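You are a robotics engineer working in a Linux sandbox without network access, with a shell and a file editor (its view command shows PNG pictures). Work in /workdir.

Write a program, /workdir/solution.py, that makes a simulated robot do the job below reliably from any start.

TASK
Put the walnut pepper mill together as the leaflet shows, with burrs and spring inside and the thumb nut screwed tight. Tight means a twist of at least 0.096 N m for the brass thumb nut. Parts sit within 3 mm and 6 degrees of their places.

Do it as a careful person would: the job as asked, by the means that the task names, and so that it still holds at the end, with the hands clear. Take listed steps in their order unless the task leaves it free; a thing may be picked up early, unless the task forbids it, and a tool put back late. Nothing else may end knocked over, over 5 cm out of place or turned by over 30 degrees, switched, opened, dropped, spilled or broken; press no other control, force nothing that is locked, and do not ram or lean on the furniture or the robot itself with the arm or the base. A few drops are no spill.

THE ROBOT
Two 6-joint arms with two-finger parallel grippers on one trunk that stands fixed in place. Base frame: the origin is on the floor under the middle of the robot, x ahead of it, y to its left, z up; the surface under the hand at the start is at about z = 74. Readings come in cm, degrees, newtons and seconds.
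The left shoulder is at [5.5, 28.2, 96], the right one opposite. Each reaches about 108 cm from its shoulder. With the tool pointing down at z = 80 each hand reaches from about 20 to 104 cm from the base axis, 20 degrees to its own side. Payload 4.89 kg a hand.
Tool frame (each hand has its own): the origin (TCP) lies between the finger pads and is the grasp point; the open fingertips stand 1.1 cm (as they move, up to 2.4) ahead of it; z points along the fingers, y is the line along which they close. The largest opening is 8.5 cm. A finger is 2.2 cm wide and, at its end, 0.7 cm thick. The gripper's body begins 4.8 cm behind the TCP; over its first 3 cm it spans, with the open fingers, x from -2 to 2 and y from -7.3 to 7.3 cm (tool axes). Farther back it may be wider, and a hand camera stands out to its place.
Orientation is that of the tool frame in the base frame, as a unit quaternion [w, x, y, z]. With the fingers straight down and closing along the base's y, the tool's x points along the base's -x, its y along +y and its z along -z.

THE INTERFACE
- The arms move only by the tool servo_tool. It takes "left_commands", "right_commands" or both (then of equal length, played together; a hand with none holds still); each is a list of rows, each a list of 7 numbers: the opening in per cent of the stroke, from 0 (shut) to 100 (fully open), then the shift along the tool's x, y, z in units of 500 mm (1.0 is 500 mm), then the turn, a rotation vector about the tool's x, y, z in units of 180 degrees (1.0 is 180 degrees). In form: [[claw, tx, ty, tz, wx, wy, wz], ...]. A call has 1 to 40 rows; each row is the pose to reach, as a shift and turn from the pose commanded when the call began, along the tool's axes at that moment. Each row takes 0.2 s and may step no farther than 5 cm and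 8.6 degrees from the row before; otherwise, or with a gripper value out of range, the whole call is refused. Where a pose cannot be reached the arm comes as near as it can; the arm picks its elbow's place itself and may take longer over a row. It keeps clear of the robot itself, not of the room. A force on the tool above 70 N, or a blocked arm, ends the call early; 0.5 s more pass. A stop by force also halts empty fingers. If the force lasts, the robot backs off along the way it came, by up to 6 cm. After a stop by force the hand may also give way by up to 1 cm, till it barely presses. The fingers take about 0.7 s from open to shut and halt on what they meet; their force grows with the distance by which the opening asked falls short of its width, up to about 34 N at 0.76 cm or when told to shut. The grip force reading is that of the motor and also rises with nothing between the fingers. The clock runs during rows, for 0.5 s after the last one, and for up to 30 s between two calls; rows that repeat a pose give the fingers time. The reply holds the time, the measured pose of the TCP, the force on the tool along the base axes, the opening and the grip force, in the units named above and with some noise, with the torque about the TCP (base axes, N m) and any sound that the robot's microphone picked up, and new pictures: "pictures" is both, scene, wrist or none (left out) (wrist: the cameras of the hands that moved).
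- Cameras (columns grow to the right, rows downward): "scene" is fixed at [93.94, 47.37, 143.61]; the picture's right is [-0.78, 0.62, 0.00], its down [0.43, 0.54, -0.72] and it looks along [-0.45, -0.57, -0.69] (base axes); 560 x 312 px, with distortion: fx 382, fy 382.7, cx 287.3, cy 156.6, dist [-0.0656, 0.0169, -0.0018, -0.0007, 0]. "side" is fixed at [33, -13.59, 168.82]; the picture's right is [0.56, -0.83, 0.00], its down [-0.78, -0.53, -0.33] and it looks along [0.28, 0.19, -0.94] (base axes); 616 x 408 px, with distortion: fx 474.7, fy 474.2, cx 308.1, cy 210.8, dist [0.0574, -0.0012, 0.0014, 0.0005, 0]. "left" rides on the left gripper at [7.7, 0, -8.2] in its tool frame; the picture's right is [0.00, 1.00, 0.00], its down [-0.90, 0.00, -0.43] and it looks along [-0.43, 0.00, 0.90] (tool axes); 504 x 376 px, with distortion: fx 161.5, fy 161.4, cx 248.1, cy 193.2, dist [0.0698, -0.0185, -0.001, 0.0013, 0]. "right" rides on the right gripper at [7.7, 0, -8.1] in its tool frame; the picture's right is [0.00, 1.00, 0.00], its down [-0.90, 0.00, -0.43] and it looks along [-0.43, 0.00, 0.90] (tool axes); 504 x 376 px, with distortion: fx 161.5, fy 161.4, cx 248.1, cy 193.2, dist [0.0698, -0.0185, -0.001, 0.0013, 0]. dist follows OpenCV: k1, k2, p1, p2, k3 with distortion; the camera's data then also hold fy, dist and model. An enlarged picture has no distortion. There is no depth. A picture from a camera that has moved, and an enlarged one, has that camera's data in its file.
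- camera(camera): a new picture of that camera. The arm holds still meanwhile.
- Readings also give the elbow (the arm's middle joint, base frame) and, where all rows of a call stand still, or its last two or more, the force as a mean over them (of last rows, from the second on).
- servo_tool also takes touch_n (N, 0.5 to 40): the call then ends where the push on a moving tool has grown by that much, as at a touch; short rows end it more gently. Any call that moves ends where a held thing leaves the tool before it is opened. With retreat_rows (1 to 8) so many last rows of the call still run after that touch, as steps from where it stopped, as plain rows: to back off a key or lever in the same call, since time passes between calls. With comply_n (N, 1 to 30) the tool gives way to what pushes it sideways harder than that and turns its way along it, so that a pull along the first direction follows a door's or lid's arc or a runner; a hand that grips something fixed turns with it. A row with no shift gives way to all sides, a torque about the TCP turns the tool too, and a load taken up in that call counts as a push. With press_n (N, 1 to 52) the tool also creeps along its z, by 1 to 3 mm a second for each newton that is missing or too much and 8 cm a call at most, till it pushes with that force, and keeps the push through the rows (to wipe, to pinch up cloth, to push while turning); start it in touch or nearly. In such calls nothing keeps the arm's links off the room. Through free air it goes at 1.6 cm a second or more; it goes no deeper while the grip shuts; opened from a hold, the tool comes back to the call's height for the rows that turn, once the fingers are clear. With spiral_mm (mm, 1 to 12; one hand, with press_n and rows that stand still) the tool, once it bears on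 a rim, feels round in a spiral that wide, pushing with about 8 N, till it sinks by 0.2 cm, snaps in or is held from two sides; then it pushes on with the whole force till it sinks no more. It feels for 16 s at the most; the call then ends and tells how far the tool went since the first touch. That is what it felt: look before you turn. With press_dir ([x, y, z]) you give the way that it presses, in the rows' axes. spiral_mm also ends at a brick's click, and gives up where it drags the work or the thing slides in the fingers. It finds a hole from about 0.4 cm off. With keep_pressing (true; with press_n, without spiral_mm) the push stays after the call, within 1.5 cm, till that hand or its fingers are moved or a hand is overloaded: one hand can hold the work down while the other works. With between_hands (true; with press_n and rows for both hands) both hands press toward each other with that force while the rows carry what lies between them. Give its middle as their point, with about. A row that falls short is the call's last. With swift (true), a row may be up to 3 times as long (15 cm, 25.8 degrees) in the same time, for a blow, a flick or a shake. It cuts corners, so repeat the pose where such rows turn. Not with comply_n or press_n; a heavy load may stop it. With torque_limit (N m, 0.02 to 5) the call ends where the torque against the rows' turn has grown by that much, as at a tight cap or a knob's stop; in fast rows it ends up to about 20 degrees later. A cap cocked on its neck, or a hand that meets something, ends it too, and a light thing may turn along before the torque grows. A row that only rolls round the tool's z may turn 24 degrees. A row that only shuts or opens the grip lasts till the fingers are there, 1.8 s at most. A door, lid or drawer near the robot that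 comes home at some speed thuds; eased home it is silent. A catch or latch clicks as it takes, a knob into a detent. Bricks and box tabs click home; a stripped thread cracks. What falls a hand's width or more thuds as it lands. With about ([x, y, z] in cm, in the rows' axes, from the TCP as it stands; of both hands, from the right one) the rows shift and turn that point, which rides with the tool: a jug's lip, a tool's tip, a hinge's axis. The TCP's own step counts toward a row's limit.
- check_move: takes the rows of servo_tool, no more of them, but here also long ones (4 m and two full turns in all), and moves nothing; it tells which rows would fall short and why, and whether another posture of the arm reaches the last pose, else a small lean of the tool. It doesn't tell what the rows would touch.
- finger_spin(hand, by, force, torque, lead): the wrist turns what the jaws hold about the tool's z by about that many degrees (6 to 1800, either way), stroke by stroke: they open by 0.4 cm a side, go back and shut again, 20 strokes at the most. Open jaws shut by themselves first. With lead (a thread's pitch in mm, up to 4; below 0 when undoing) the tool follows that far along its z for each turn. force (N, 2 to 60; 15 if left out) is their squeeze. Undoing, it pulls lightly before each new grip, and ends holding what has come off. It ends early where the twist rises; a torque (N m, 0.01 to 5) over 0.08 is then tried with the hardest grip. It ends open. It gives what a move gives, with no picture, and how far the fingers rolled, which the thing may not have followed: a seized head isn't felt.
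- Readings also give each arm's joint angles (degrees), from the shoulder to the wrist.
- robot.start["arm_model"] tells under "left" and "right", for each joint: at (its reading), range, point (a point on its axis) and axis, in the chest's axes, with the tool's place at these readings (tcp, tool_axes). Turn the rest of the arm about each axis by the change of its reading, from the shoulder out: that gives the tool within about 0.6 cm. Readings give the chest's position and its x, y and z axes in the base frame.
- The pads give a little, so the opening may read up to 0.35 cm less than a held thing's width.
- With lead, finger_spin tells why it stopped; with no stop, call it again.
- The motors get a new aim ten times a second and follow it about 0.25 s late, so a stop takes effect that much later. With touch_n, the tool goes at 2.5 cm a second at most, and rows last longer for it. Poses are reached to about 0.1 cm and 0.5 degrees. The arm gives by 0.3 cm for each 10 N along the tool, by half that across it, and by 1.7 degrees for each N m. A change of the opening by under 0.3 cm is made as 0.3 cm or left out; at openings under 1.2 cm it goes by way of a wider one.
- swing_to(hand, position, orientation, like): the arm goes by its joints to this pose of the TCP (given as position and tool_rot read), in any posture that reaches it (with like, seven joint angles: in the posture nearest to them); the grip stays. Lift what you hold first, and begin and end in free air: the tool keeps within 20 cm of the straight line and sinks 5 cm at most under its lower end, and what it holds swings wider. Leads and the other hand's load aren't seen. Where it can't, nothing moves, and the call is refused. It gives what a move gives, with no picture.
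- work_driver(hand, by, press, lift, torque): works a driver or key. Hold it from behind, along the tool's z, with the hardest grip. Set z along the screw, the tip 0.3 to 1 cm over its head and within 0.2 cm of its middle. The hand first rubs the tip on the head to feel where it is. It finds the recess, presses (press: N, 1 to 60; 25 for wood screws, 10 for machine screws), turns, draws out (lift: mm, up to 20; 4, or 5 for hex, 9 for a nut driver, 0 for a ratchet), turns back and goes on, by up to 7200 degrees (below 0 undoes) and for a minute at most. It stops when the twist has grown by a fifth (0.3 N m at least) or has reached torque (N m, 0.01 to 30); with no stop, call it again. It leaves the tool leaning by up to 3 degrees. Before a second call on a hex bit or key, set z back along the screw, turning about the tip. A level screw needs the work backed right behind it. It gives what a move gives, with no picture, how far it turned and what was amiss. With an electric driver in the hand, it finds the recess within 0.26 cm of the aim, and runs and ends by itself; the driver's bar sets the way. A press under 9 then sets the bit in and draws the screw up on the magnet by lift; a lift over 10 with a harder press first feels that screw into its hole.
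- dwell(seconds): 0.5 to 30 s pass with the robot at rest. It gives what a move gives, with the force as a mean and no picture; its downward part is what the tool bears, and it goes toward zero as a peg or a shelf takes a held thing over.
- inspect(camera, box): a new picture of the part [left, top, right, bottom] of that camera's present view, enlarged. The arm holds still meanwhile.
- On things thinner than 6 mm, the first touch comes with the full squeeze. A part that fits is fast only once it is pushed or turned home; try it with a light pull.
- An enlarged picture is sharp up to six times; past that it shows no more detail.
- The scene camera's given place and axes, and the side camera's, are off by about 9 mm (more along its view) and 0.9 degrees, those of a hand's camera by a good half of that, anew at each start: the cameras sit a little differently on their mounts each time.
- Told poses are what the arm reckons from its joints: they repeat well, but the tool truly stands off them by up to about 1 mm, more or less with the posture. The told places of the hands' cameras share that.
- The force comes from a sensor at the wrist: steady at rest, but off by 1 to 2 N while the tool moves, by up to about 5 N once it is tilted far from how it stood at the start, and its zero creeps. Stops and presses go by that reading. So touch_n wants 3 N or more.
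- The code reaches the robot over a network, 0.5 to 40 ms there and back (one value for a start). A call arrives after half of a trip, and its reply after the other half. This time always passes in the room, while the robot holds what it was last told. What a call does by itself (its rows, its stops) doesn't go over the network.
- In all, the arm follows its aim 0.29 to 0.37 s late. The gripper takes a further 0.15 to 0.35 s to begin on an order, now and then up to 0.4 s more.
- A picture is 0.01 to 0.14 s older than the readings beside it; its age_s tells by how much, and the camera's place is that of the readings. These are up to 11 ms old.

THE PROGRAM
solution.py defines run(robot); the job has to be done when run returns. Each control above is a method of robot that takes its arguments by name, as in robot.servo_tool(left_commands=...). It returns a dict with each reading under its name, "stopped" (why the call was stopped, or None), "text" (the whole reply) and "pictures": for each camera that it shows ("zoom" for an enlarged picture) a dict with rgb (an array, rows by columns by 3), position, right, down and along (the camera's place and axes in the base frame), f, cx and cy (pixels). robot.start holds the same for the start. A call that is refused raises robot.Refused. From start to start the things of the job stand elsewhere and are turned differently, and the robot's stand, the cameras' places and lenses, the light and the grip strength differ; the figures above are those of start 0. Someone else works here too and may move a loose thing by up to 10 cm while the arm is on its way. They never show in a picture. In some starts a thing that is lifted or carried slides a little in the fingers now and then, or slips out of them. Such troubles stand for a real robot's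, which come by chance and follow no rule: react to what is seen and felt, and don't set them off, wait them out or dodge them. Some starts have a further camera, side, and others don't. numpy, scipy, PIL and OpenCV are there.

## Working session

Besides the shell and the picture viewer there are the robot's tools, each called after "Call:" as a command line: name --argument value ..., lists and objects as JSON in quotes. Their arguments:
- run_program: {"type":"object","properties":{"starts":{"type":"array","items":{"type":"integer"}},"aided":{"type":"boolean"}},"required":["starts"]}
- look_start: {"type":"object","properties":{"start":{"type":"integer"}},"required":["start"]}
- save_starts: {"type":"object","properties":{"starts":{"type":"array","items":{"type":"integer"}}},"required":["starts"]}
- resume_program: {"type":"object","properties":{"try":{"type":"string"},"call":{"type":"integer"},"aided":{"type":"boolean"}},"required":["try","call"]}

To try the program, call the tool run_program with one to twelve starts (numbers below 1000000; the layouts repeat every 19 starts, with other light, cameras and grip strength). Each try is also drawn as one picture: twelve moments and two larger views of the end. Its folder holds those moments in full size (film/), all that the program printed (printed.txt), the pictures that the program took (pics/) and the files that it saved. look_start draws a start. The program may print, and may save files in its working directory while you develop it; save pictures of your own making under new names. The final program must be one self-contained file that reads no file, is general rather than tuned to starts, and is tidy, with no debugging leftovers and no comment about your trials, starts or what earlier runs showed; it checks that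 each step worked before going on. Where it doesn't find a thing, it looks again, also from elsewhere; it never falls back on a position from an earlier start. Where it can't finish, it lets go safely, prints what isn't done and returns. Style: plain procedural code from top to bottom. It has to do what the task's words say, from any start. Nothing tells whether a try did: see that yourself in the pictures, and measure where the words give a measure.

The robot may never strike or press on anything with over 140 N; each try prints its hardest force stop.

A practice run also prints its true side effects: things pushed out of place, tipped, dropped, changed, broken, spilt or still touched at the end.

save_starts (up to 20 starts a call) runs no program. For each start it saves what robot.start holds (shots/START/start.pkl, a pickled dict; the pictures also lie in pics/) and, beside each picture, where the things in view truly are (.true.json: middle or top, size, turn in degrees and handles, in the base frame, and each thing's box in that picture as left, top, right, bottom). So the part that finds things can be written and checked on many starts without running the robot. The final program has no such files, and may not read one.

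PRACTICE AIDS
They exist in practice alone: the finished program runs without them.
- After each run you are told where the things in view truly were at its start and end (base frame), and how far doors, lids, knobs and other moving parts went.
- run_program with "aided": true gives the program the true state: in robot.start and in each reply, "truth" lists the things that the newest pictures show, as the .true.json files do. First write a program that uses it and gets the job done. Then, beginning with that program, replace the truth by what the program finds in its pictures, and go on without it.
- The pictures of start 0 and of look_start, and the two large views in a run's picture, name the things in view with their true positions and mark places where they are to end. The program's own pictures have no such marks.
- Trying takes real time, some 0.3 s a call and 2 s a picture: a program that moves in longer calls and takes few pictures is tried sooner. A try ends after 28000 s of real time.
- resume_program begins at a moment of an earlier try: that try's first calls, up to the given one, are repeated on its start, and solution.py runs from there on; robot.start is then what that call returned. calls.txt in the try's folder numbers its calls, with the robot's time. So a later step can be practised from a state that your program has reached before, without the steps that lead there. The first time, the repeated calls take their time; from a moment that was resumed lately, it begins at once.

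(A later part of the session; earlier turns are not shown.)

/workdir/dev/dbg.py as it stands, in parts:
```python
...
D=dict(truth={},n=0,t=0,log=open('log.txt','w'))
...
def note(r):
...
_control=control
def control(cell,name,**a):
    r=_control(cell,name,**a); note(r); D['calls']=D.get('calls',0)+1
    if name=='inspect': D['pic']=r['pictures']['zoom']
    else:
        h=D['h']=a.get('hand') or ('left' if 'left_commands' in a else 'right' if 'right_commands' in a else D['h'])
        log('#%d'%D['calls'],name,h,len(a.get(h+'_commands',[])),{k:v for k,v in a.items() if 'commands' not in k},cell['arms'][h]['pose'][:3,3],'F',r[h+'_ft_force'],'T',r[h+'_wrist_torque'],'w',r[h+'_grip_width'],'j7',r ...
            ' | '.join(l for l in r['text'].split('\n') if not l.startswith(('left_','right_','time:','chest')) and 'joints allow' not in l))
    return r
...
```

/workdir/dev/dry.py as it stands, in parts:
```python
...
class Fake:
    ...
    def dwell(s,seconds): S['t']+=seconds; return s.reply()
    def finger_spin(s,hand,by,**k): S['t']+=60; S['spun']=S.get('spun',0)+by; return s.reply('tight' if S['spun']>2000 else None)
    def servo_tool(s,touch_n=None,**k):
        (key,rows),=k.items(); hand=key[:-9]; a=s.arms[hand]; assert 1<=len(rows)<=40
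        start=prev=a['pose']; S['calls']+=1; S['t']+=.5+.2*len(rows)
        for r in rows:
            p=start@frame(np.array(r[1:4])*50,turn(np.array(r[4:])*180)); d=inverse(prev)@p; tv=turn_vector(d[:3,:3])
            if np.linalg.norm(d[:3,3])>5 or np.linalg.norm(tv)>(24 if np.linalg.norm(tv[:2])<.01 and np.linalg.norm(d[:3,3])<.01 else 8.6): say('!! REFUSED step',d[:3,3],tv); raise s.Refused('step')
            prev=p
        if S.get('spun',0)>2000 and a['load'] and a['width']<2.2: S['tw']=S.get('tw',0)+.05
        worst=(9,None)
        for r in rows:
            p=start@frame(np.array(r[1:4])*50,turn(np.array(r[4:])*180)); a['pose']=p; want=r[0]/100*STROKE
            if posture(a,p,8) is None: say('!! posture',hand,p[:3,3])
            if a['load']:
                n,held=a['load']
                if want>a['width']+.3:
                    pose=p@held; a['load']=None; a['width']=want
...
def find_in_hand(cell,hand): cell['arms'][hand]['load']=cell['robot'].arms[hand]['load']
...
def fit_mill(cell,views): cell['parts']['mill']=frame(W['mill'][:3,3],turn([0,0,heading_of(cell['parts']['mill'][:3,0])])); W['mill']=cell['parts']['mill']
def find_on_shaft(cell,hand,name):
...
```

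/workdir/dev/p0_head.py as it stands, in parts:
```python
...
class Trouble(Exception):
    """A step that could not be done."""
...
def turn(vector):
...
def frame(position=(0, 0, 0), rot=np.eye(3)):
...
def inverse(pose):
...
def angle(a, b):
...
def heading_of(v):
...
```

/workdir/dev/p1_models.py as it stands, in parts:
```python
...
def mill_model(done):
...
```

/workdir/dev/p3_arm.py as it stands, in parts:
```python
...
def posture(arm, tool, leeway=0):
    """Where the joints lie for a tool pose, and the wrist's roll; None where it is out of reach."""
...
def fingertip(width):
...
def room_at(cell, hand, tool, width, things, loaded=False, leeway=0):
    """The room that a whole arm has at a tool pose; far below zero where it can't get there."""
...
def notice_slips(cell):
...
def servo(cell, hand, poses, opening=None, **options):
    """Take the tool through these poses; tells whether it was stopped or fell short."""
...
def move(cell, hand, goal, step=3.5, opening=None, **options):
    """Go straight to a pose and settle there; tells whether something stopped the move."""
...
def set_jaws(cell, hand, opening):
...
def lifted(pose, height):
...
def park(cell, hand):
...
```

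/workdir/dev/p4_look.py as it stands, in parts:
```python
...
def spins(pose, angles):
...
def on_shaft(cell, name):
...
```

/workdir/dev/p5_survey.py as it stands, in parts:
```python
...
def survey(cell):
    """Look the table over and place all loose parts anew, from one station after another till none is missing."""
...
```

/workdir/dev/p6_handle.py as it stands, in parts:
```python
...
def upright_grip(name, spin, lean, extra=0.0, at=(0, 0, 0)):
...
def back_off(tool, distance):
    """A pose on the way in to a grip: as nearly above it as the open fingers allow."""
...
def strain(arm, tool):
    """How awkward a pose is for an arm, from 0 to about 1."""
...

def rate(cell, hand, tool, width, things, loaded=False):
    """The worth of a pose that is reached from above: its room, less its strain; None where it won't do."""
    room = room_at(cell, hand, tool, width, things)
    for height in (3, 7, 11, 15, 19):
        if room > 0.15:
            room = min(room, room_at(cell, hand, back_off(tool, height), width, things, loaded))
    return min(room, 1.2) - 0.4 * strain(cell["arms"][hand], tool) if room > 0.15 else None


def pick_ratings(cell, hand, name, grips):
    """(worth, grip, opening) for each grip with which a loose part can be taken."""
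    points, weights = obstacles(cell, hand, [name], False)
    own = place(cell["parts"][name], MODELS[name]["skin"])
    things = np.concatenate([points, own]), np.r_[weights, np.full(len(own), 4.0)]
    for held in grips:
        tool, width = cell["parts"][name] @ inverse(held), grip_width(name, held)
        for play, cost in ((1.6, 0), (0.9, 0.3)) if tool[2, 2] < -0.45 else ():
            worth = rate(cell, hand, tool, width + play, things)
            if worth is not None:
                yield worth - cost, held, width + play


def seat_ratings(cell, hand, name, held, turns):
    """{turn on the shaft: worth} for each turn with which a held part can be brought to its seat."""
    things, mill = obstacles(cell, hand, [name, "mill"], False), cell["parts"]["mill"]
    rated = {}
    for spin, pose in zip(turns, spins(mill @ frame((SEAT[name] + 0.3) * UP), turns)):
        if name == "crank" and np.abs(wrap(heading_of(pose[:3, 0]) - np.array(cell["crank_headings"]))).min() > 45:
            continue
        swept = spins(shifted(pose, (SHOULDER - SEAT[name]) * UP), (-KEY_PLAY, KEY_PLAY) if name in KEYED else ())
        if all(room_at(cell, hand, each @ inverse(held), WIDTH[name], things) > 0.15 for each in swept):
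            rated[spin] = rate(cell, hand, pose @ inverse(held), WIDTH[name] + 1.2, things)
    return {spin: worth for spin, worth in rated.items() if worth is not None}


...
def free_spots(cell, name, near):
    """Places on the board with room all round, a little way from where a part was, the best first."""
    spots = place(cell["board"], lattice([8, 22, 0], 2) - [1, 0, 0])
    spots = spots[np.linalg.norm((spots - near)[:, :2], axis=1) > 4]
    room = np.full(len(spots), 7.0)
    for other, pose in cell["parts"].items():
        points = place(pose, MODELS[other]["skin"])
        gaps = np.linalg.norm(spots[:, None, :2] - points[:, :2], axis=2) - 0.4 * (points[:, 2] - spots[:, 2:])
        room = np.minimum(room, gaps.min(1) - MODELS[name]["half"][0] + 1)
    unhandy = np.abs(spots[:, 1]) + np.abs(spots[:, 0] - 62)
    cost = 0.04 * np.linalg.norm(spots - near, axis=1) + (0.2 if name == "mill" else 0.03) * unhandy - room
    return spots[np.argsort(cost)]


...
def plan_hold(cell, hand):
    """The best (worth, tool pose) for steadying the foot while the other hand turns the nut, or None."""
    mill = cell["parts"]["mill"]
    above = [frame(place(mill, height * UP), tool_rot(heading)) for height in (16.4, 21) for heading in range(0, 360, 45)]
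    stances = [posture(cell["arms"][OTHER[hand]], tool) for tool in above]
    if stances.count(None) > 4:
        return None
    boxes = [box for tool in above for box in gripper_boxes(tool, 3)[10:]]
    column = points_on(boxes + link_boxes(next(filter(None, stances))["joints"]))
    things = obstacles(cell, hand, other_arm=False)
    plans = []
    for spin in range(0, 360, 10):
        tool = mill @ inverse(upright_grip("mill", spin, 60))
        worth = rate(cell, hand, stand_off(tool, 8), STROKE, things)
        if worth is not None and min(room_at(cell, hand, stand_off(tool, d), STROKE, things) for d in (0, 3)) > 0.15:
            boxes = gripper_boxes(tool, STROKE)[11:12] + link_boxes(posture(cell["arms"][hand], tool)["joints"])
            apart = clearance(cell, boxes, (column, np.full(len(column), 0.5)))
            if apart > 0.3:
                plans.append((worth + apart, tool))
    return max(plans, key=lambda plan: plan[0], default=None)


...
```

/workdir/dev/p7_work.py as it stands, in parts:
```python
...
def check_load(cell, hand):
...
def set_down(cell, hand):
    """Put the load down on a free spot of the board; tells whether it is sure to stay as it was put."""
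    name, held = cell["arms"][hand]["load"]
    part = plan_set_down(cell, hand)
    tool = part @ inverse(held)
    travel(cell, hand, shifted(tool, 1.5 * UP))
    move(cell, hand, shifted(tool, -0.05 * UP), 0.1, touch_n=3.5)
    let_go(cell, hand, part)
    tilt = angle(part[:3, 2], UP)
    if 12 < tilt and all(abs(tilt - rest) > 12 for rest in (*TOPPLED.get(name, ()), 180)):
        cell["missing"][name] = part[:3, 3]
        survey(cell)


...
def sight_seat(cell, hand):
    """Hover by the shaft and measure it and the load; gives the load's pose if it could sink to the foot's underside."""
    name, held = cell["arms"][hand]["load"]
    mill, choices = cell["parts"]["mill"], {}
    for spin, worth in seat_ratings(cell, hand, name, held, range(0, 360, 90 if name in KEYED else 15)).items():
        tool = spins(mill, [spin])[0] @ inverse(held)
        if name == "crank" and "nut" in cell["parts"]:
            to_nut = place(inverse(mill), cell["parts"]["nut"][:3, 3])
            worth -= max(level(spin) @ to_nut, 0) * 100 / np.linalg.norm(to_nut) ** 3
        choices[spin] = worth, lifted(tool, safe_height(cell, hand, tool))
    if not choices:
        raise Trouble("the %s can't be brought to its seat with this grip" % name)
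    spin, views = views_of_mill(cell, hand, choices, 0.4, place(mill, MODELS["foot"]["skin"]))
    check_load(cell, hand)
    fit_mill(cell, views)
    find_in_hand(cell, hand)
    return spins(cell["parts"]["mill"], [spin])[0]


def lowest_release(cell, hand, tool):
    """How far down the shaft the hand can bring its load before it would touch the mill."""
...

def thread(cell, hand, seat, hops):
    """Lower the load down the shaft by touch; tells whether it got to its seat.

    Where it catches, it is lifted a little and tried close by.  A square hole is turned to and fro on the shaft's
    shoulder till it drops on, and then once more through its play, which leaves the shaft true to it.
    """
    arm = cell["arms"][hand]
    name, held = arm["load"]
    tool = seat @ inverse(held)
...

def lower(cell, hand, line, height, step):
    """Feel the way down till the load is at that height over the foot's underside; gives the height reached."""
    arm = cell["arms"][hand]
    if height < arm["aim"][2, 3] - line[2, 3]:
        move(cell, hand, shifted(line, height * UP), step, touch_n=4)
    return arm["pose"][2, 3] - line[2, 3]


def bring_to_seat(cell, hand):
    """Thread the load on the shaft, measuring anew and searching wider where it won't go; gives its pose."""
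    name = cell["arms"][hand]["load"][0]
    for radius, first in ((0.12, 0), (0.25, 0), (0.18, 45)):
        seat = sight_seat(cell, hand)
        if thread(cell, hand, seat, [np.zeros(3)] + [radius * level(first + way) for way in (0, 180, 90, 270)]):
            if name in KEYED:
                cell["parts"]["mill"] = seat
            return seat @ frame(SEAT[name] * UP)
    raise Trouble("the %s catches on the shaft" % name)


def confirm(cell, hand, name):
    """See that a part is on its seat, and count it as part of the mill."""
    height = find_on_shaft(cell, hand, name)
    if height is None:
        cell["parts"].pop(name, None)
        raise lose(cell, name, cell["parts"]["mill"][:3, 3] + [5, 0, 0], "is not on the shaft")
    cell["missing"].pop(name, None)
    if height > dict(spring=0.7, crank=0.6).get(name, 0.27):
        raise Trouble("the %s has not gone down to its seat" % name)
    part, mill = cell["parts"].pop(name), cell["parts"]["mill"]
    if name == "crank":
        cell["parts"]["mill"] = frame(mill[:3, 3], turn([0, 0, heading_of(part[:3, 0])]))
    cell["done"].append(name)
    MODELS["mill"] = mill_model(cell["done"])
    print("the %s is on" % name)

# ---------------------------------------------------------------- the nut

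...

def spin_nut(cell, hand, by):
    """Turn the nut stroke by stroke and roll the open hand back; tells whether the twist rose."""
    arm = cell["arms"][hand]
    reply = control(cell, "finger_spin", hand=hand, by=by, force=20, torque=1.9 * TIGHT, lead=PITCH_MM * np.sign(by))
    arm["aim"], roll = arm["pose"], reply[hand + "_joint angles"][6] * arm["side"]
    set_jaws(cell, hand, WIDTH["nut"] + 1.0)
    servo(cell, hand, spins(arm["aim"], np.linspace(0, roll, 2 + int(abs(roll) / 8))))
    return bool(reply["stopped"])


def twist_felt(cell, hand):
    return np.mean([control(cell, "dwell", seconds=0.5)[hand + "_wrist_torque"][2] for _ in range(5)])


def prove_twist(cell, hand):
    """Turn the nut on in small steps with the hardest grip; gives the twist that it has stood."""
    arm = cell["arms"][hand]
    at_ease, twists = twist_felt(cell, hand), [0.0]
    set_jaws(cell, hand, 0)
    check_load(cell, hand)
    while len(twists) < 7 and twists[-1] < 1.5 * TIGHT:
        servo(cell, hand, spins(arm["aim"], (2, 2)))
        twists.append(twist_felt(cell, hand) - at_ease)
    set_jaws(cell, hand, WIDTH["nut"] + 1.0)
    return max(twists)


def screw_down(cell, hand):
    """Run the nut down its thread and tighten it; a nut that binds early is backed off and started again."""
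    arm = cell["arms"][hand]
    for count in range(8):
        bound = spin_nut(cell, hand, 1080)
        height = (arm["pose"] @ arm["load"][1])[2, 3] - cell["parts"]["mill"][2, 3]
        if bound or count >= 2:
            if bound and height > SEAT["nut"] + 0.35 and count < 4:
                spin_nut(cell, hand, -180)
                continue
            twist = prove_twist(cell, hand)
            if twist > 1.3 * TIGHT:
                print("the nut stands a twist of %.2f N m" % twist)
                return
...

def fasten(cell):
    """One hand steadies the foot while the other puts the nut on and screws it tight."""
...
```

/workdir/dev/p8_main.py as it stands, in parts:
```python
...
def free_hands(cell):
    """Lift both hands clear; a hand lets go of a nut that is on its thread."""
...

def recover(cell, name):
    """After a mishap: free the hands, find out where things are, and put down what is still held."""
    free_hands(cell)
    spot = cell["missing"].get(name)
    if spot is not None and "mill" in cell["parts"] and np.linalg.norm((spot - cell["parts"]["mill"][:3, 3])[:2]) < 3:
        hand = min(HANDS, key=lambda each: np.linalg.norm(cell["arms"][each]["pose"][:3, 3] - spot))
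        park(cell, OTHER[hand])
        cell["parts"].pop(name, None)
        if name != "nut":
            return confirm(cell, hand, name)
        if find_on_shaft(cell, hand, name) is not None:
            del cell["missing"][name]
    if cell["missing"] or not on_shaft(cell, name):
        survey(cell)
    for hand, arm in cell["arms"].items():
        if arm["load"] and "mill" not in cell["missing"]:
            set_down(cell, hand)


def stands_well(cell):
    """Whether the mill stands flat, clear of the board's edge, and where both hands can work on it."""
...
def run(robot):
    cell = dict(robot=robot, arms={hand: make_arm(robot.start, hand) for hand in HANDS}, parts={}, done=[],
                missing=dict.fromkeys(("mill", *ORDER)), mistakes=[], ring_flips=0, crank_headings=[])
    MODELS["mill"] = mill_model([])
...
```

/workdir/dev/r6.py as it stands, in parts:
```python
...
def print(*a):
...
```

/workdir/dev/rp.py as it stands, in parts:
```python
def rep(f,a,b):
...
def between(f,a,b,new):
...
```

```bash
cd /workdir/dev; cat > t32.py <<'E'
import re,glob,sys
for run in ('021_start11','021_start16','021_start5','021_start10'):
    ser=[];cur=[];n=0
    for l in open(glob.glob(f'../runs/{run}*/log.txt')[0]):
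        if ' dwell ' in l: cur.append(float(re.search(r' T \[[^,]*, [^,]*, ([^\]]*)\]',l).group(1)))
        if len(cur)==5: ser.append(sum(cur)/5); cur=[]
        if 'prove_twist' in l:
            n+=1
            if n<9 or ser[-1]>.12: print(run,' '.join('%.3f'%x for x in ser))
            ser=[]
E
python t32.py; ls /workdir/runs/021_start10; cat /workdir/runs/021_start10/printed.txt | tail -5; python - <<'E'
import pickle,glob
for i in (115,116,117,118,121):
    v=pickle.load(open(f'/workdir/runs/021_start5/v{i}.pkl','rb')); print(i,v['truth']['nut'],v['tool'][:3,3],v['truth']['foot']['centre'])
E
```

```text
021_start11 -0.008 0.134 0.132 0.122 0.120 0.100 0.132
021_start16 -0.008 0.136
021_start5 -0.004 0.002 0.138 0.118 0.104 0.046 0.064 0.058
021_start10 -0.012 0.014 0.010 0.004 0.014 0.006 0.068
021_start10 -0.010 0.052 0.052 0.048 0.026 0.008 0.012
021_start10 0.000 0.046 0.038 0.034 -0.016 -0.006 -0.032
021_start10 -0.032 0.054 0.012 0.006 -0.046 -0.002 -0.044
021_start10 -0.006 0.052 0.042 0.010 0.014 0.002 0.024
021_start10 -0.018 0.036 0.010 0.006 -0.044 -0.022 -0.014
021_start10 0.002 0.048 0.058 0.016 0.024 0.030 -0.012
021_start10 0.004 0.082 0.052 0.010 0.016 0.026 -0.022
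calls.txt
ck_barrel_194.pkl
ck_cone_110.pkl
ck_cone_28.pkl
ck_cone_45.pkl
ck_cone_68.pkl
ck_cone_92.pkl
ck_crank_286.pkl
ck_disc_219.pkl
ck_head_254.pkl
ck_nut_1035.pkl
ck_nut_1423.pkl
ck_nut_1811.pkl
ck_nut_2199.pkl
ck_nut_2587.pkl
ck_nut_2975.pkl
ck_nut_325.pkl
ck_nut_3363.pkl
ck_nut_3751.pkl
ck_nut_4139.pkl
ck_nut_4527.pkl
ck_nut_4915.pkl
ck_nut_647.pkl
ck_ring_140.pkl
ck_spring_167.pkl
film
film.png
fits.pkl
log.txt
mos_20.pkl
mos_28.pkl
mos_60.pkl
mos_68.pkl
mos_84.pkl
mos_92.pkl
pics
printed.txt
solution.py
v001.pkl
v002.pkl
v003.pkl
v004.pkl
v005.pkl
v006.pkl
v019.pkl
v020.pkl
v021.pkl
v022.pkl
v023.pkl
v036.pkl
v037.pkl
v050.pkl
v051.pkl
v052.pkl
v053.pkl
v054.pkl
v055.pkl
v056.pkl
v057.pkl
v058.pkl
v059.pkl
v060.pkl
v061.pkl
v062.pkl
v063.pkl
v064.pkl
v065.pkl
v066.pkl
v067.pkl
v068.pkl
v069.pkl
v070.pkl
v071.pkl
v072.pkl
v073.pkl
v074.pkl
v075.pkl
v076.pkl
v077.pkl
v078.pkl
v079.pkl
v080.pkl
v081.pkl
v082.pkl
v083.pkl
v084.pkl
v085.pkl
v086.pkl
v087.pkl
v088.pkl
v089.pkl
v090.pkl
v091.pkl
v092.pkl
v093.pkl
v094.pkl
v095.pkl
v096.pkl
v097.pkl
v098.pkl
v099.pkl
v100.pkl
v101.pkl
v102.pkl
v103.pkl
v104.pkl
v105.pkl
v106.pkl
v107.pkl
v108.pkl
v109.pkl
v110.pkl
v111.pkl
v112.pkl
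v113.pkl
v114.pkl
v115.pkl
v116.pkl
v117.pkl
v118.pkl
v119.pkl
v120.pkl
v121.pkl
v122.pkl
v123.pkl
v124.pkl
v125.pkl
v126.pkl
v127.pkl
v128.pkl
v129.pkl
v130.pkl
v131.pkl
v132.pkl
v133.pkl
v134.pkl
v135.pkl
v136.pkl
v137.pkl
v138.pkl
v139.pkl
v140.pkl
6201 #4129 the nut does not come tight
6734 #4517 the nut does not come tight
7267 #4905 the nut does not come tight
7799 #5293 the nut stands a twist of 0.14 N m
7826 #5305 the mill is put together
115 {'name': 'brass thumb nut', 'centre': [64.7, 18.3, 78.6], 'size': [2.0, 2.0, 1.9], 'yaw': 0.0, 'tilt': 180, 'foot_top_z': [77.7, 79.6]} [64.95337879 18.23976067 80.36613007] [62.8, 0.2, 82.6]
116 {'name': 'brass thumb nut', 'centre': [70.5, 2.2, 93.0], 'size': [2.0, 2.0, 1.9], 'yaw': -10.0, 'tilt': 169, 'foot_top_z': [91.8, 94.2]} [70.46362369  2.19447594 94.7496914 ] [62.8, 0.2, 82.6]
117 {'name': 'brass thumb nut', 'centre': [66.5, -6.5, 93.0], 'size': [2.0, 2.0, 1.9], 'yaw': -10.0, 'tilt': 169, 'foot_top_z': [91.8, 94.2]} [66.46603892 -6.48257707 94.72105833] [62.8, 0.2, 82.6]
118 {'name': 'brass thumb nut', 'centre': [66.5, -6.5, 93.0], 'size': [2.0, 2.0, 1.9], 'yaw': -10.0, 'tilt': 169, 'foot_top_z': [91.8, 94.2]} [66.47373464 -6.49914226 94.721929  ] [62.8, 0.2, 82.6]
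121 {'name': 'brass thumb nut', 'centre': [70.6, 2.1, 92.9], 'size': [2.0, 2.0, 1.9], 'yaw': -10.0, 'tilt': 169, 'foot_top_z': [91.7, 94.1]} [70.52599815  2.10163574 94.6405865 ] [62.8, 0.2, 82.6]
```

```bash
cd /workdir/dev; sed -n 360,368p /workdir/runs/021_start10/calls.txt | cut -c1-200; cat > x2.py <<'E'
import numpy as np
def run(robot):
    def show(tag,r):
        T={t['name'].split()[-1]:t for t in r.get('truth',[]) or []}
        print(tag,'t%.0f'%r['time'],'L',r['left_position'],'j7',r['left_joint angles'][6],'w',r['left_grip_width'],'gf',r['left_grasp_force'],'Tz',r['left_wrist_torque'][2],'RTz',r['right_wrist_torque'][2],
          ' '.join('%s y%s z%s'%(n,T[n]['yaw'],T[n]['foot_top_z'][0]) for n in ('nut','crank','foot') if n in T),r['stopped'] or '', [l for l in r['text'].split('\n') if 'rolled' in l or 'heard' in l or 'strokes' in l])
    def sv(op,degs,dz=0,**k): return robot.servo_tool(left_commands=[[op,0,0,dz/50,0,0,d/180] for d in degs],pictures='scene',**k)
    def mean():
        rs=[robot.dwell(seconds=.5) for _ in range(3)]
        print('    mean Tz %.3f R %.3f'%(np.mean([r['left_wrist_torque'][2] for r in rs]),np.mean([r['right_wrist_torque'][2] for r in rs])))
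    def back():
        r=sv(36,[0]*4); j=r['left_joint angles'][6]
        r=sv(36,list(np.linspace(0,j,2+int(abs(j)/8)))+[j]); show('back',r)
    show('open',sv(36,[0,0])); mean()
    show('shut',sv(0,[0]*5)); mean()
    for k in range(4): show('step2',sv(0,[2,2])); mean()
    for k in range(2): show('step8',sv(0,[2,4,6,8,8])); mean()
    back()
    show('spin.18',robot.finger_spin(hand='left',by=180,force=20,torque=.18,lead=.8)); back()
    show('shut',sv(0,[0]*5))
    show('limit.15',sv(0,list(np.arange(1,31)*1.0),torque_limit=.15)); mean(); back()
    show('shut',sv(0,[0]*5))
    show('limit.25',sv(0,list(np.arange(1,21)*3.0),torque_limit=.25)); mean(); back()
    show('spin.3',robot.finger_spin(hand='left',by=90,force=20,torque=.3,lead=.8)); back()
    show('undo',robot.finger_spin(hand='left',by=-30,force=20,torque=.08,lead=-.8)); back()
E
cp x2.py ../solution.py
```

```text
360 1001.9 s servo_tool
361 1003.0 s servo_tool
362 1040.1 s finger_spin
363 1041.4 s servo_tool
364 1042.7 s servo_tool
365 1043.7 s dwell
366 1044.7 s dwell
367 1045.7 s dwell
368 1046.8 s dwell
```

Call:
resume_program --try "021_start10" --call 364 --aided true

```text
start 10: the program ran to its end; ended at 1158 s after 57 calls; force stops 0; side effects: pm foot is still touched; pm barrel is still touched; picture: runs/023_start10/film.png
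truly, at the start (base frame, cm): mill foot middle [56.8, -29.7, 82.6], turned -94.0 degrees; white cone burr middle [53.0, -4.8, 76.0], turned 108.0 degrees; grey ring burr middle [44.4, 5.3, 74.9], turned 30.0 degrees; steel spring middle [65.6, -2.1, 76.4], turned -2.0 degrees; walnut barrel middle [59.1, 25.8, 79.6], turned 130.0 degrees; brass bearing disc middle [70.6, -29.2, 75.7], turned -90.0 degrees; walnut mill head middle [64.6, -9.6, 76.4], turned -38.0 degrees; brass crank middle [46.6, -26.1, 76.3], turned -177.0 degrees; brass thumb nut middle [55.2, -20.8, 76.1], turned 119.0 degrees; grey plastic board middle [60.8, -2.0, 74.6], turned -90.0 degrees; pepper mill leaflet middle [87.4, 1.7, 87.3], turned -90.0 degrees
truly, at the end (base frame, cm): mill foot middle [61.9, 8.2, 82.6], turned -85.0 degrees; white cone burr middle [61.9, 8.2, 77.4], turned 95.0 degrees; grey ring burr middle [61.9, 8.2, 77.5], turned 15.0 degrees; steel spring middle [61.9, 8.1, 79.4], turned -85.0 degrees; walnut barrel middle [61.9, 8.2, 81.0], turned 123.0 degrees; brass bearing disc middle [61.9, 8.2, 85.3], turned -50.0 degrees; walnut mill head middle [61.8, 8.1, 87.0], turned -5.0 degrees; brass crank middle [61.7, 10.5, 89.3], turned 95.0 degrees; brass thumb nut middle [61.9, 8.2, 90.1], turned -9.0 degrees; grey plastic board middle [60.8, -2.0, 74.6], turned -90.0 degrees; pepper mill leaflet middle [87.4, 1.7, 87.3], turned -90.0 degrees
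truly, parts that move: brown gift box right inner wall turns from 90 (shut) to 0 (open) degrees: -0 at the start, -0 to -0 on the way, -0 at the end; brown gift box right wall top turns from 90 (shut) to 0 (open) degrees: -0 at the start, -0 to -0 on the way, -0 at the end; brown gift box right back ear turns from 90 (shut) to 0 (open) degrees: 0 at the start, 0 to 0 on the way, 0 at the end
.19 RTz -0.35 nut y-13.0 z89.1 crank y95.0 z88.2 foot y-85.0 z75.2  []
    mean Tz 0.160 R -0.380
step8 t1075 L [61.83, 8.22, 91.31] j7 -23.6 w 1.96 gf 40.4 Tz 0.32 RTz -0.46 nut y-16.0 z89.1 crank y95.0 z88.2 foot y-85.0 z75.2  []
    mean Tz 0.310 R -0.507
back t1082 L [61.85, 8.23, 91.3] j7 0.2 w 3.12 gf 0.1 Tz 0.0 RTz -0.21 nut y-15.0 z89.1 crank y96.0 z88.2 foot y-85.0 z75.2  []
spin.18 t1096 L [61.86, 8.21, 91.29] j7 -18.8 w 3.0 gf 0.1 Tz -0.01 RTz -0.2 nut y-15.0 z89.1 crank y96.0 z88.2 foot y-85.0 z75.2 the twist at the wrist rose to the torque asked for ['fingers rolled: 16.0', 'strokes: 2']
back t1099 L [61.89, 8.19, 91.31] j7 0.1 w 3.0 gf 0.1 Tz -0.01 RTz -0.18 nut y-15.0 z89.1 crank y96.0 z88.2 foot y-85.0 z75.2  []
shut t1102 L [61.89, 8.18, 91.32] j7 0.0 w 1.99 gf 41.1 Tz -0.01 RTz -0.18 nut y-15.0 z89.1 crank y96.0 z88.2 foot y-85.0 z75.2  []
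limit.15 t1108 L [61.9, 8.17, 91.31] j7 -17.7 w 1.96 gf 40.4 Tz -0.01 RTz -0.19 nut y-15.0 z89.1 crank y95.0 z88.2 foot y-85.0 z75.2 stopped in row 19 (left hand): the torque grew by the amount asked; the commanded pose is now the measured one []
    mean Tz -0.023 R -0.170
back t1114 L [61.9, 8.17, 91.31] j7 0.2 w 3.08 gf 0.0 Tz -0.01 RTz -0.24 nut y-15.0 z89.1 crank y95.0 z88.2 foot y-85.0 z75.2  []
shut t1116 L [61.9, 8.17, 91.31] j7 0.2 w 1.99 gf 41.2 Tz -0.01 RTz -0.14 nut y-15.0 z89.1 crank y95.0 z88.2 foot y-85.0 z75.2  []
limit.25 t1119 L [61.91, 8.17, 91.3] j7 -20.1 w 1.96 gf 40.9 Tz -0.15 RTz -0.08 nut y-15.0 z89.1 crank y95.0 z88.2 foot y-85.0 z75.2 stopped in row 9 (left hand): the torque grew by the amount asked; the commanded pose is now the measured one []
    mean Tz -0.113 R -0.083
back t1126 L [61.91, 8.17, 91.3] j7 0.0 w 3.08 gf 0.0 Tz 0.0 RTz -0.17 nut y-16.0 z89.1 crank y95.0 z88.2 foot y-85.0 z75.2  []
spin.3 t1139 L [61.91, 8.19, 91.17] j7 -26.1 w 3.0 gf 0.1 Tz 0.01 RTz -0.21 nut y-16.0 z89.1 crank y95.0 z88.2 foot y-85.0 z75.2 the twist at the wrist rose to the torque asked for ['fingers rolled: 18.0', 'strokes: 2']
back t1142 L [61.92, 8.19, 91.17] j7 0.2 w 3.0 gf 0.1 Tz 0.0 RTz -0.16 nut y-16.0 z89.1 crank y95.0 z88.2 foot y-85.0 z75.2  []
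undo t1155 L [61.92, 8.18, 91.15] j7 0.0 w 3.04 gf 0.1 Tz 0.0 RTz -0.25 nut y-9.0 z89.1 crank y95.0 z88.2 foot y-85.0 z75.2 the twist at the wrist rose to the torque asked for ['fingers rolled: 0.0', 'strokes: 2']
back t1158 L [61.92, 8.18, 91.15] j7 0.0 w 3.04 gf 0.0 Tz -0.01 RTz -0.15 nut y-9.0 z89.1 crank y95.0 z88.2 foot y-85.0 z75.2  []
```

```bash
cat /workdir/runs/023_start10/printed.txt | cut -c1-200 | head -20
```

```text
open t1044 L [61.81, 8.22, 91.32] j7 -0.3 w 3.0 gf 0.2 Tz -0.01 RTz -0.19 nut y-11.0 z89.1 crank y96.0 z88.2 foot y-84.0 z75.2  []
    mean Tz -0.013 R -0.203
shut t1049 L [61.8, 8.21, 91.32] j7 -0.3 w 1.96 gf 41.3 Tz -0.03 RTz -0.17 nut y-11.0 z89.1 crank y96.0 z88.2 foot y-84.0 z75.2  []
    mean Tz -0.017 R -0.173
step2 t1053 L [61.81, 8.2, 91.32] j7 -1.7 w 1.96 gf 40.9 Tz 0.04 RTz -0.26 nut y-11.0 z89.1 crank y96.0 z88.2 foot y-85.0 z75.2  []
    mean Tz 0.023 R -0.237
step2 t1057 L [61.81, 8.21, 91.31] j7 -3.8 w 1.96 gf 41.2 Tz 0.05 RTz -0.26 nut y-11.0 z89.1 crank y96.0 z88.2 foot y-85.0 z75.2  []
    mean Tz 0.027 R -0.213
step2 t1062 L [61.81, 8.21, 91.31] j7 -5.9 w 1.96 gf 40.7 Tz 0.06 RTz -0.22 nut y-11.0 z89.1 crank y96.0 z88.2 foot y-85.0 z75.2  []
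    mean Tz 0.027 R -0.230
step2 t1066 L [61.81, 8.21, 91.31] j7 -7.9 w 1.92 gf 40.8 Tz 0.0 RTz -0.25 nut y-11.0 z89.1 crank y96.0 z88.2 foot y-85.0 z75.2  []
    mean Tz -0.010 R -0.220
step8 t1070 L [61.82, 8.21, 91.31] j7 -15.5 w 1.96 gf 40.3 Tz 0.19 RTz -0.35 nut y-13.0 z89.1 crank y95.0 z88.2 foot y-85.0 z75.2  []
    mean Tz 0.160 R -0.380
step8 t1075 L [61.83, 8.22, 91.31] j7 -23.6 w 1.96 gf 40.4 Tz 0.32 RTz -0.46 nut y-16.0 z89.1 crank y95.0 z88.2 foot y-85.0 z75.2  []
    mean Tz 0.310 R -0.507
back t1082 L [61.85, 8.23, 91.3] j7 0.2 w 3.12 gf 0.1 Tz 0.0 RTz -0.21 nut y-15.0 z89.1 crank y96.0 z88.2 foot y-85.0 z75.2  []
spin.18 t1096 L [61.86, 8.21, 91.29] j7 -18.8 w 3.0 gf 0.1 Tz -0.01 RTz -0.2 nut y-15.0 z89.1 crank y96.0 z88.2 foot y-85.0 z75.2 the twist at the wrist rose to the torque asked for ['fingers rolled: 
back t1099 L [61.89, 8.19, 91.31] j7 0.1 w 3.0 gf 0.1 Tz -0.01 RTz -0.18 nut y-15.0 z89.1 crank y96.0 z88.2 foot y-85.0 z75.2  []
shut t1102 L [61.89, 8.18, 91.32] j7 0.0 w 1.99 gf 41.1 Tz -0.01 RTz -0.18 nut y-15.0 z89.1 crank y96.0 z88.2 foot y-85.0 z75.2  []
```

```bash
cd /workdir/runs; grep -h "fit \['nut'\] \[[0-9]*\] " 019*/log.txt 020*/log.txt 021*/log.txt | cut -c1-110 | head -60; cd ../dev; cat rp.py; cat t26.py
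```

```text
510.5    fit ['nut'] [77] 0.64 [ 0.77 -0.01  2.69] z [-0.37  0.   -0.93] yaw -148.9
510.5    fit ['nut'] [77] 0.64 [ 0.77 -0.01  2.69] z [-0.37  0.   -0.93] yaw -148.9
559.2    fit ['nut'] [80] 0.58 [-0.14 -0.01  2.74] z [ 0.05  0.01 -1.  ] yaw 134.7
559.2    fit ['nut'] [80] 0.58 [-0.14 -0.01  2.74] z [ 0.05  0.01 -1.  ] yaw 134.7
593.5    fit ['nut'] [83] 0.57 [-0.1  -0.    2.69] z [ 0.04 -0.   -1.  ] yaw 132.9
593.5    fit ['nut'] [83] 0.57 [-0.1  -0.    2.69] z [ 0.04 -0.   -1.  ] yaw 132.9
1198.4    fit ['nut'] [151] 0.67 [-0.14 -0.    2.64] z [ 0.05 -0.01 -1.  ] yaw 134.0
1198.4    fit ['nut'] [151] 0.67 [-0.14 -0.    2.64] z [ 0.05 -0.01 -1.  ] yaw 134.0
1270.2    fit ['nut'] [166] 0.71 [-0.07  0.    2.62] z [ 0.04 -0.01 -1.  ] yaw 150.1
1270.2    fit ['nut'] [166] 0.70 [-0.07  0.    2.62] z [ 0.04 -0.01 -1.  ] yaw 150.0
1303.6    fit ['nut'] [169] 0.64 [-0.06 -0.01  2.58] z [ 0.05  0.   -1.  ] yaw 149.9
1303.6    fit ['nut'] [169] 0.64 [-0.06 -0.01  2.58] z [ 0.05 -0.   -1.  ] yaw 149.9
798.1    fit ['nut'] [101] 0.58 [-0.09  0.    2.82] z [ 0.01 -0.01 -1.  ] yaw 134.9
798.1    fit ['nut'] [101] 0.59 [-0.09  0.02  2.82] z [ 0.01 -0.01 -1.  ] yaw 134.7
830.6    fit ['nut'] [104] 0.55 [0.02 0.01 2.64] z [ 0.02 -0.   -1.  ] yaw 134.8
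830.6    fit ['nut'] [104] 0.55 [0.02 0.01 2.64] z [ 0.02 -0.   -1.  ] yaw 134.8
815.0    fit ['nut'] [111] 0.61 [-0.25  0.    2.47] z [ 0.01  0.   -1.  ] yaw 134.8
815.0    fit ['nut'] [111] 0.67 [-0.27 -0.02  2.46] z [ 0.04  0.03 -1.  ] yaw 134.9
847.6    fit ['nut'] [114] 0.54 [-0.38 -0.01  2.38] z [ 0.01  0.   -1.  ] yaw 135.7
847.6    fit ['nut'] [114] 0.57 [-0.27  0.03  2.17] z [ 0.05 -0.03 -1.  ] yaw 135.4
1032.0    fit ['nut'] [123] 0.60 [-0.04  0.01  2.82] z [ 0.01  0.   -1.  ] yaw 135.8
1032.0    fit ['nut'] [123] 0.62 [-0.06  0.01  2.82] z [ 0.03 -0.   -1.  ] yaw 135.6
1064.2    fit ['nut'] [126] 0.54 [-0.08  0.01  2.87] z [ 0.01  0.   -1.  ] yaw 137.1
1064.2    fit ['nut'] [126] 0.56 [0.01 0.03 2.68] z [ 0.05 -0.02 -1.  ] yaw 133.1
679.9    fit ['nut'] [94] 0.59 [-0.26  0.01  2.79] z [-0. -0. -1.] yaw 150.1
679.9    fit ['nut'] [94] 0.62 [-0.29  0.02  2.81] z [ 0.04 -0.01 -1.  ] yaw 149.3
713.1    fit ['nut'] [97] 0.54 [-0.24  0.    2.79] z [-0. -0. -1.] yaw 150.6
713.1    fit ['nut'] [97] 0.60 [-0.17 -0.01  2.62] z [ 0.04  0.   -1.  ] yaw 148.9
616.2    fit ['nut'] [80] 0.59 [-0.03 -0.    2.53] z [-0.02  0.   -1.  ] yaw -164.9
616.2    fit ['nut'] [80] 0.63 [-0.01 -0.01  2.54] z [-0.05  0.01 -1.  ] yaw -164.5
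678.3    fit ['nut'] [84] 0.61 [-0.41 -0.01  2.52] z [ 0.01 -0.   -1.  ] yaw -164.8
678.3    fit ['nut'] [84] 0.62 [-0.42  0.    2.51] z [ 0.03 -0.01 -1.  ] yaw -164.7
724.5    fit ['nut'] [87] 0.57 [-0.03  0.02  2.61] z [-0.01  0.   -1.  ] yaw 149.6
724.5    fit ['nut'] [87] 0.65 [ 0.06 -0.03  2.65] z [-0.18  0.07 -0.98] yaw 150.3
757.9    fit ['nut'] [90] 0.64 [ 0.1  -0.04  2.59] z [-0.18  0.07 -0.98] yaw 151.2
757.9    fit ['nut'] [90] 0.64 [ 0.09 -0.03  2.6 ] z [-0.17  0.06 -0.98] yaw 150.8
788.0    fit ['nut'] [93] 0.64 [ 0.09 -0.03  2.62] z [-0.18  0.06 -0.98] yaw 152.3
788.0    fit ['nut'] [93] 0.66 [ 0.09 -0.01  2.62] z [-0.18  0.05 -0.98] yaw 151.5
818.6    fit ['nut'] [96] 0.62 [ 0.09 -0.03  2.62] z [-0.18  0.06 -0.98] yaw 153.2
818.6    fit ['nut'] [96] 0.64 [ 0.08 -0.01  2.62] z [-0.18  0.04 -0.98] yaw 152.8
983.5    fit ['nut'] [112] 0.47 [-0.26  0.    2.46] z [ 0.01 -0.   -1.  ] yaw 164.8
983.5    fit ['nut'] [112] 0.65 [-0.44  0.02  2.38] z [ 0.24 -0.02 -0.97] yaw 165.5
1024.9    fit ['nut'] [115] 0.59 [-0.15  0.01  2.73] z [-0.01 -0.   -1.  ] yaw 164.5
1024.9    fit ['nut'] [115] 0.66 [-0.07  0.01  2.81] z [-0.19 -0.   -0.98] yaw 164.1
1056.6    fit ['nut'] [118] 0.63 [-0.02  0.01  2.72] z [-0.18 -0.   -0.98] yaw 164.3
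1056.6    fit ['nut'] [118] 0.65 [-0.04  0.01  2.72] z [-0.17 -0.   -0.99] yaw 164.1
1085.2    fit ['nut'] [121] 0.62 [-0.07  0.01  2.8 ] z [-0.18 -0.   -0.98] yaw 163.9
1085.2    fit ['nut'] [121] 0.62 [-0.07  0.01  2.8 ] z [-0.18 -0.   -0.98] yaw 163.9
1376.0    fit ['nut'] [142] 0.71 [ 0.89 -0.    1.56] z [-0.91  0.01  0.42] yaw -61.4
1376.0    fit ['nut'] [142] 0.71 [ 0.88 -0.    1.56] z [-0.91  0.    0.41] yaw -67.5
1426.0    fit ['nut'] [145] 0.29 [-0.17 -0.08  2.52] z [ 0.  0. -1.] yaw -164.9
1426.0    fit ['nut'] [145] 0.33 [-0.68 -0.3   2.39] z [ 0.34  0.24 -0.91] yaw -166.4
1558.2    fit ['nut'] [161] 0.53 [0.25 0.05 3.06] z [-0.57 -0.04 -0.82] yaw 151.5
1558.2    fit ['nut'] [161] 0.56 [ 0.15 -0.08  3.15] z [-0.52  0.06 -0.85] yaw 151.3
1606.2    fit ['nut'] [164] 0.59 [-0.05 -0.01  2.73] z [ 0.01  0.   -1.  ] yaw 136.7
1606.2    fit ['nut'] [164] 0.64 [-0.06  0.    2.7 ] z [ 0.05 -0.01 -1.  ] yaw 135.9
1639.0    fit ['nut'] [167] 0.60 [-0.07 -0.01  2.79] z [ 0.01  0.   -1.  ] yaw 136.4
1639.0    fit ['nut'] [167] 0.62 [-0.03 -0.01  2.65] z [ 0.05 -0.   -1.  ] yaw 136.5
def rep(f,a,b):
    s=open(f).read(); assert s.count(a)==1,(f,a,s.count(a)); open(f,'w').write(s.replace(a,b))
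def between(f,a,b,new):
    s=open(f).read(); i=s.index(a); j=s.index(b,i) if b else len(s); open(f,'w').write(s[:i]+new+s[j:])
exec(open('t25.py').read().replace('__name__=="__main__"',"False"))
_travel=travel
def travel(cell,hand,goal,opening=None):
    try: return _travel(cell,hand,goal,opening)
    except Trouble as e:
        P=builtins.print
        arm=cell['arms'][hand]; start,things=arm['aim'],obstacles(cell,hand); width=max(arm['width'],opening or 0)
        lowest=max(safe_height(cell,hand,start),safe_height(cell,hand,goal))
        P('FAIL',hand,'start',start[:3,3],start[:3,2],'%.0f'%heading_of(start[:3,0]),'goal',goal[:3,3],goal[:3,2],'%.0f'%heading_of(goal[:3,0]),'other',cell['arms'][OTHER[hand]]['pose'][:3,3],'lowest',lowest)

        for extra,draw_in,detour in itertools.product((0,),(0,1),(0,360)):
            up,over=lifted(start,lowest+extra),lifted(goal,lowest+extra)
            first,second=eased(arm,up,draw_in),eased(arm,over,draw_in)
            way=glide(up,first)+glide(first,second,detour=detour)+glide(second,over)+glide(over,goal,1.0)
            bad=[(k,p) for k,p in enumerate(way) if room_at(cell,hand,p,width,things,True,4)<.1]
            P('  ',draw_in,detour,'n',len(way),'bad',[k for k,_ in bad][:30],*([bad[0][1][:3,3],why(cell,hand,bad[0][1],width,things,True)] if bad else []))
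        S['fails']=S.get('fails',0)+1
        if S['fails']>=int(sys.argv[4]): os._exit(0)
        raise
dry(int(sys.argv[1])%19,int(sys.argv[1]),float(sys.argv[2]),False,int(sys.argv[3]))
```

```bash
cd /workdir/dev
cat > ed1.py <<'E'
exec(open('rp.py').read())
f='p6_handle.py'
between(f,'def rate(','def pick_ratings','''def rate(cell, hand, tool, width, things, loaded=False, way_in=19):
    """The worth of a pose that is reached from above: its room, less its strain; None where it won't do."""
    room = room_at(cell, hand, tool, width, things)
    for height in np.arange(3, way_in + 3, 4):
        if room > 0.15:
            room = min(room, room_at(cell, hand, back_off(tool, height), width, things, loaded))
    return min(room, 1.2) - 0.4 * strain(cell["arms"][hand], tool) if room > 0.15 else None


''')
rep(f,'''rate(cell, hand, pose @ inverse(held), WIDTH[name] + 1.2, things)''','''rate(cell, hand, pose @ inverse(held), WIDTH[name] + 1.2, things,
                               way_in=SHAFT_TOP + 3 - SEAT[name])''')
rep(f,"room = np.full(len(spots), 7.0)","room = np.full(len(spots), 6.0)")
rep(f,'cost = 0.04 * np.linalg.norm(spots - near, axis=1) + (0.2 if name == "mill" else 0.03) * unhandy - room','cost = 0.02 * np.linalg.norm(spots - near, axis=1) + (0.2 if name == "mill" else 0.08) * unhandy - room')
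rep(f,'''    stances = [posture(cell["arms"][OTHER[hand]], tool) for tool in above]
    if stances.count(None) > 4:
        return None
''','''    stances = [posture(cell["arms"][OTHER[hand]], tool) for tool in above]
    if stances.count(None) > 4 or not seat_ratings(cell, OTHER[hand], "nut", upright_grip("nut", 0, 0), (0, 120, 240)):
        return None
''')
f='p7_work.py'
rep(f,'''"""Put the load down on a free spot of the board; tells whether it is sure to stay as it was put."""''','''"""Put the load down on a free spot of the board, and look for it again if it is left to fall over."""''')
# lower before thread
s=open(f).read(); i=s.index('def lower('); j=s.index('def bring_to_seat'); low=s[i:j]; s=s[:i]+s[j:]; k=s.index('def thread('); open(f,'w').write(s[:k]+low+s[k:])
rep(f,'''    fit_mill(cell, views)
    find_in_hand(cell, hand)
''','''    fit_mill(cell, views)
    find_in_hand(cell, hand)
    held = cell["arms"][hand]["load"][1]
    if name == "nut" and (np.hypot(*held[:2, 3]) > 0.5 or angle(held[:3, 2], -UP) > 8):
        raise Trouble("the nut has slid too far in the fingers to be turned")
''')
between(f,'def confirm(','# ---------------------------------------------------------------- the nut','''def seated(cell, hand, name):
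    """Look for a part on the shaft; tells whether it is down on its seat."""
    cell["parts"].pop(name, None)
    height = find_on_shaft(cell, hand, name)
    if height is None:
        cell["missing"].setdefault(name, cell["parts"]["mill"][:3, 3] + [5, 0, 0])
        return False
    cell["missing"].pop(name, None)
    return height < dict(spring=0.7, crank=0.6).get(name, 0.27)


def count_in(cell, name):
    """From now on a seated part is a piece of the mill."""
    part, mill = cell["parts"].pop(name), cell["parts"]["mill"]
    if name == "crank":
        cell["parts"]["mill"] = frame(mill[:3, 3], turn([0, 0, heading_of(part[:3, 0])]))
    cell["done"].append(name)
    MODELS["mill"] = mill_model(cell["done"])
    print("the %s is on" % name)


def confirm(cell, hand, name):
    if not seated(cell, hand, name):
        raise Trouble("the %s is not on its seat" % name)
    count_in(cell, name)


''')
between(f,'def spin_nut(','def fasten(','''def spin_nut(cell, hand, by):
    """Turn the nut stroke by stroke and roll the open hand back, clear of the crank; tells whether the twist rose."""
    arm = cell["arms"][hand]
    reply = control(cell, "finger_spin", hand=hand, by=by, force=20, torque=1.9 * TIGHT, lead=PITCH_MM * np.sign(by))
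    arm["aim"], roll = arm["pose"], reply[hand + "_joint angles"][6] * arm["side"]
    notice_slips(cell)
    set_jaws(cell, hand, WIDTH["nut"] + 1.0)
    lowest = cell["parts"]["mill"][2, 3] + SEAT["nut"] + 0.2 + fingertip(WIDTH["nut"])
    servo(cell, hand, spins(lifted(arm["aim"], lowest), np.linspace(0, roll, 2 + int(abs(roll) / 8))))
    return "twist" in (reply["stopped"] or "")


def twist_felt(cell, hand, readings):
    return np.mean([control(cell, "dwell", seconds=0.5)[hand + "_wrist_torque"][2] for _ in range(readings)])


def prove_twist(cell, hand):
    """Turn the nut on in small steps with the hardest grip; gives the twist that it has stood."""
    arm = cell["arms"][hand]
    at_ease, twists = twist_felt(cell, hand, 6), [0.0]
    set_jaws(cell, hand, 0)
    check_load(cell, hand)
    while len(twists) < 28 and twists[-1] < 1.9 * TIGHT:
        servo(cell, hand, spins(arm["aim"], (1.5, 1.5)))
        twists.append(twist_felt(cell, hand, 3) - at_ease)
    set_jaws(cell, hand, WIDTH["nut"] + 1.0)
    return max(twists)


def screw_down(cell, hand):
    """Start the nut, centre the hand on it, run it down and tighten it; if it binds early it is backed off."""
    arm, bindings = cell["arms"][hand], 0
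    nut = frame((arm["pose"] @ arm["load"][1])[:3, 3])
    spin_nut(cell, hand, 150)
    arm["load"] = "nut", upright_grip("nut", heading_of(arm["aim"][:3, 0]), 0)
    move(cell, hand, nut @ inverse(arm["load"][1]))
    for count in range(8):
        bound = spin_nut(cell, hand, 1080)
        height = (arm["pose"] @ arm["load"][1])[2, 3] - cell["parts"]["mill"][2, 3]
        if bound and height > SEAT["nut"] + 0.35 and count < 4:
            spin_nut(cell, hand, -180)
        elif bound or count >= 2:
            twist, bindings = prove_twist(cell, hand), bindings + bound
            print("the nut stands a twist of %.2f N m" % twist)
            if twist > 1.4 * TIGHT or bindings == 3:
                return
    raise Trouble("the nut does not come tight")


''')
f='p8_main.py'
between(f,'def recover(','def stands_well','''def recover(cell, name):
    """After a mishap: free the hands, find out where things are, and put down what is still held."""
    free_hands(cell)
    cell["mishaps"] += 1
    empty = [hand for hand, arm in cell["arms"].items() if not arm["load"]]
    if cell["missing"].get(name) is not None and "mill" not in cell["missing"]:
        hand = empty[cell["mishaps"] % len(empty)]
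        park(cell, OTHER[hand])
        if seated(cell, hand, name) and name != "nut":
            return count_in(cell, name)
    if cell["missing"] or not on_shaft(cell, name):
        survey(cell)
    for hand, arm in cell["arms"].items():
        if arm["load"] and "mill" not in cell["missing"]:
            set_down(cell, hand)


''')
rep(f,'mistakes=[], ring_flips=0,','mistakes=[], mishaps=0, ring_flips=0,')
rep('dbg.py',"    r=_control(cell,name,**a); note(r)","    if D['t']>3000: raise SystemError('time cap')\n    r=_control(cell,name,**a); note(r)")
rep('dry.py',"return s.reply('tight' if","return s.reply('twist' if")
rep('dry.py',"S['tw']=S.get('tw',0)+.05","S['tw']=S.get('tw',0)+.05")
E
python ed1.py; export OMP_NUM_THREADS=1; (timeout 570 python dry.py "[1,7,13,11,5]" 0 0 0 > d1.txt 2>&1 &) ; timeout 560 python -u t26.py 100 0.06 3 2 2>&1 | tail -30; cat d1.txt
```

```text
FAIL left start [ 49.805 -11.005  94.682] [ 0.462  0.008 -0.887] 1 goal [66.349  7.248 94.682] [ 0.096  0.452 -0.887] 78 other [ 46.  -46.  105.2] lowest 94.475137459554
   0 0 n 15 bad []
   0 360 n 47 bad [5, 6, 7] [51.685 -8.931 94.682] no posture
   1 0 n 25 bad []
   1 360 n 57 bad [8, 9, 10] [53.471  1.646 94.682] no posture
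FAIL left start [ 46.   46.  105.2] [-0.  0. -1.] 180 goal [ 46.   46.  105.2] [ 0.  0. -1.] 180 other [ 46.  -46.  105.2] lowest 94.4
   0 0 n 4 bad []
   0 360 n 4 bad []
   1 0 n 10 bad []
   1 360 n 10 bad []
1 1 PRINT the mill is put together | t 618 calls 189 cpu 39 moves  slips 0
7 7 PRINT the mill is put together | t 644 calls 193 cpu 37 moves  slips 0
```

```bash
cd /workdir/dev; export OMP_NUM_THREADS=1; python - <<'E'
exec(open('rp.py').read())
rep('t26.py',"        P=builtins.print\n","        P=builtins.print\n        if 'free way' not in str(e): raise\n")
E
timeout 560 python -u t26.py 100 0.06 3 2 2>&1 | tail -30; cat d1.txt
```

```text
FAIL right start [ 46.  -46.  105.2] [ 0.  0. -1.] -180 goal [45.561 49.275 94.396] [ 0.406  0.406 -0.819] -135 other [ 46.   46.  105.2] lowest 94.4
   0 0 n 31 bad [25, 26, 27, 28, 29, 30] [45.608 39.067 95.557] box 12 room 0.03 (env 3.00) roll -15
   0 360 n 52 bad [22, 23, 24, 45, 46, 47, 48, 49, 50, 51] [ 45.803  -3.224 100.351] no posture
   1 0 n 33 bad [23, 24, 25, 26, 27, 28, 29, 30, 31, 32] [47.885 34.025 94.914] box 11 room -0.17 (env 3.00) roll -9
   1 360 n 61 bad [25, 26, 27, 50, 51, 52, 53, 54, 55, 56, 57, 58, 59, 60] [ 49.387  -2.444 100.351] no posture
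FAIL right start [ 63.3 -19.7 107.2] [ 0.  0. -1.] -180 goal [45.561 49.275 94.396] [ 0.406  0.406 -0.819] -135 other [ 46.   46.  105.2] lowest 94.4
   0 0 n 24 bad [18, 19, 20, 21, 22, 23] [48.095 39.421 96.229] box 11 room -0.32 (env 3.00) roll -16
   0 360 n 52 bad [21, 22, 23, 42, 43, 44, 45, 46, 47, 48, 49, 50, 51] [ 55.698   9.861 101.714] no posture
   1 0 n 27 bad [17, 18, 19, 20, 21, 22, 23, 24, 25, 26] [48.346 34.212 95.153] box 11 room -0.08 (env 3.00) roll -10
   1 360 n 59 bad [23, 24, 47, 48, 49, 50, 51, 52, 53, 54, 55, 56, 57, 58] [ 53.395   6.907 101.453] no posture
1 1 PRINT the mill is put together | t 618 calls 189 cpu 39 moves  slips 0
7 7 PRINT the mill is put together | t 644 calls 193 cpu 37 moves  slips 0
13 13 PRINT the mill is put together | t 620 calls 190 cpu 31 moves  slips 0
11 11 PRINT the mill is put together | t 733 calls 235 cpu 67 moves mill cone cone slips 0
```

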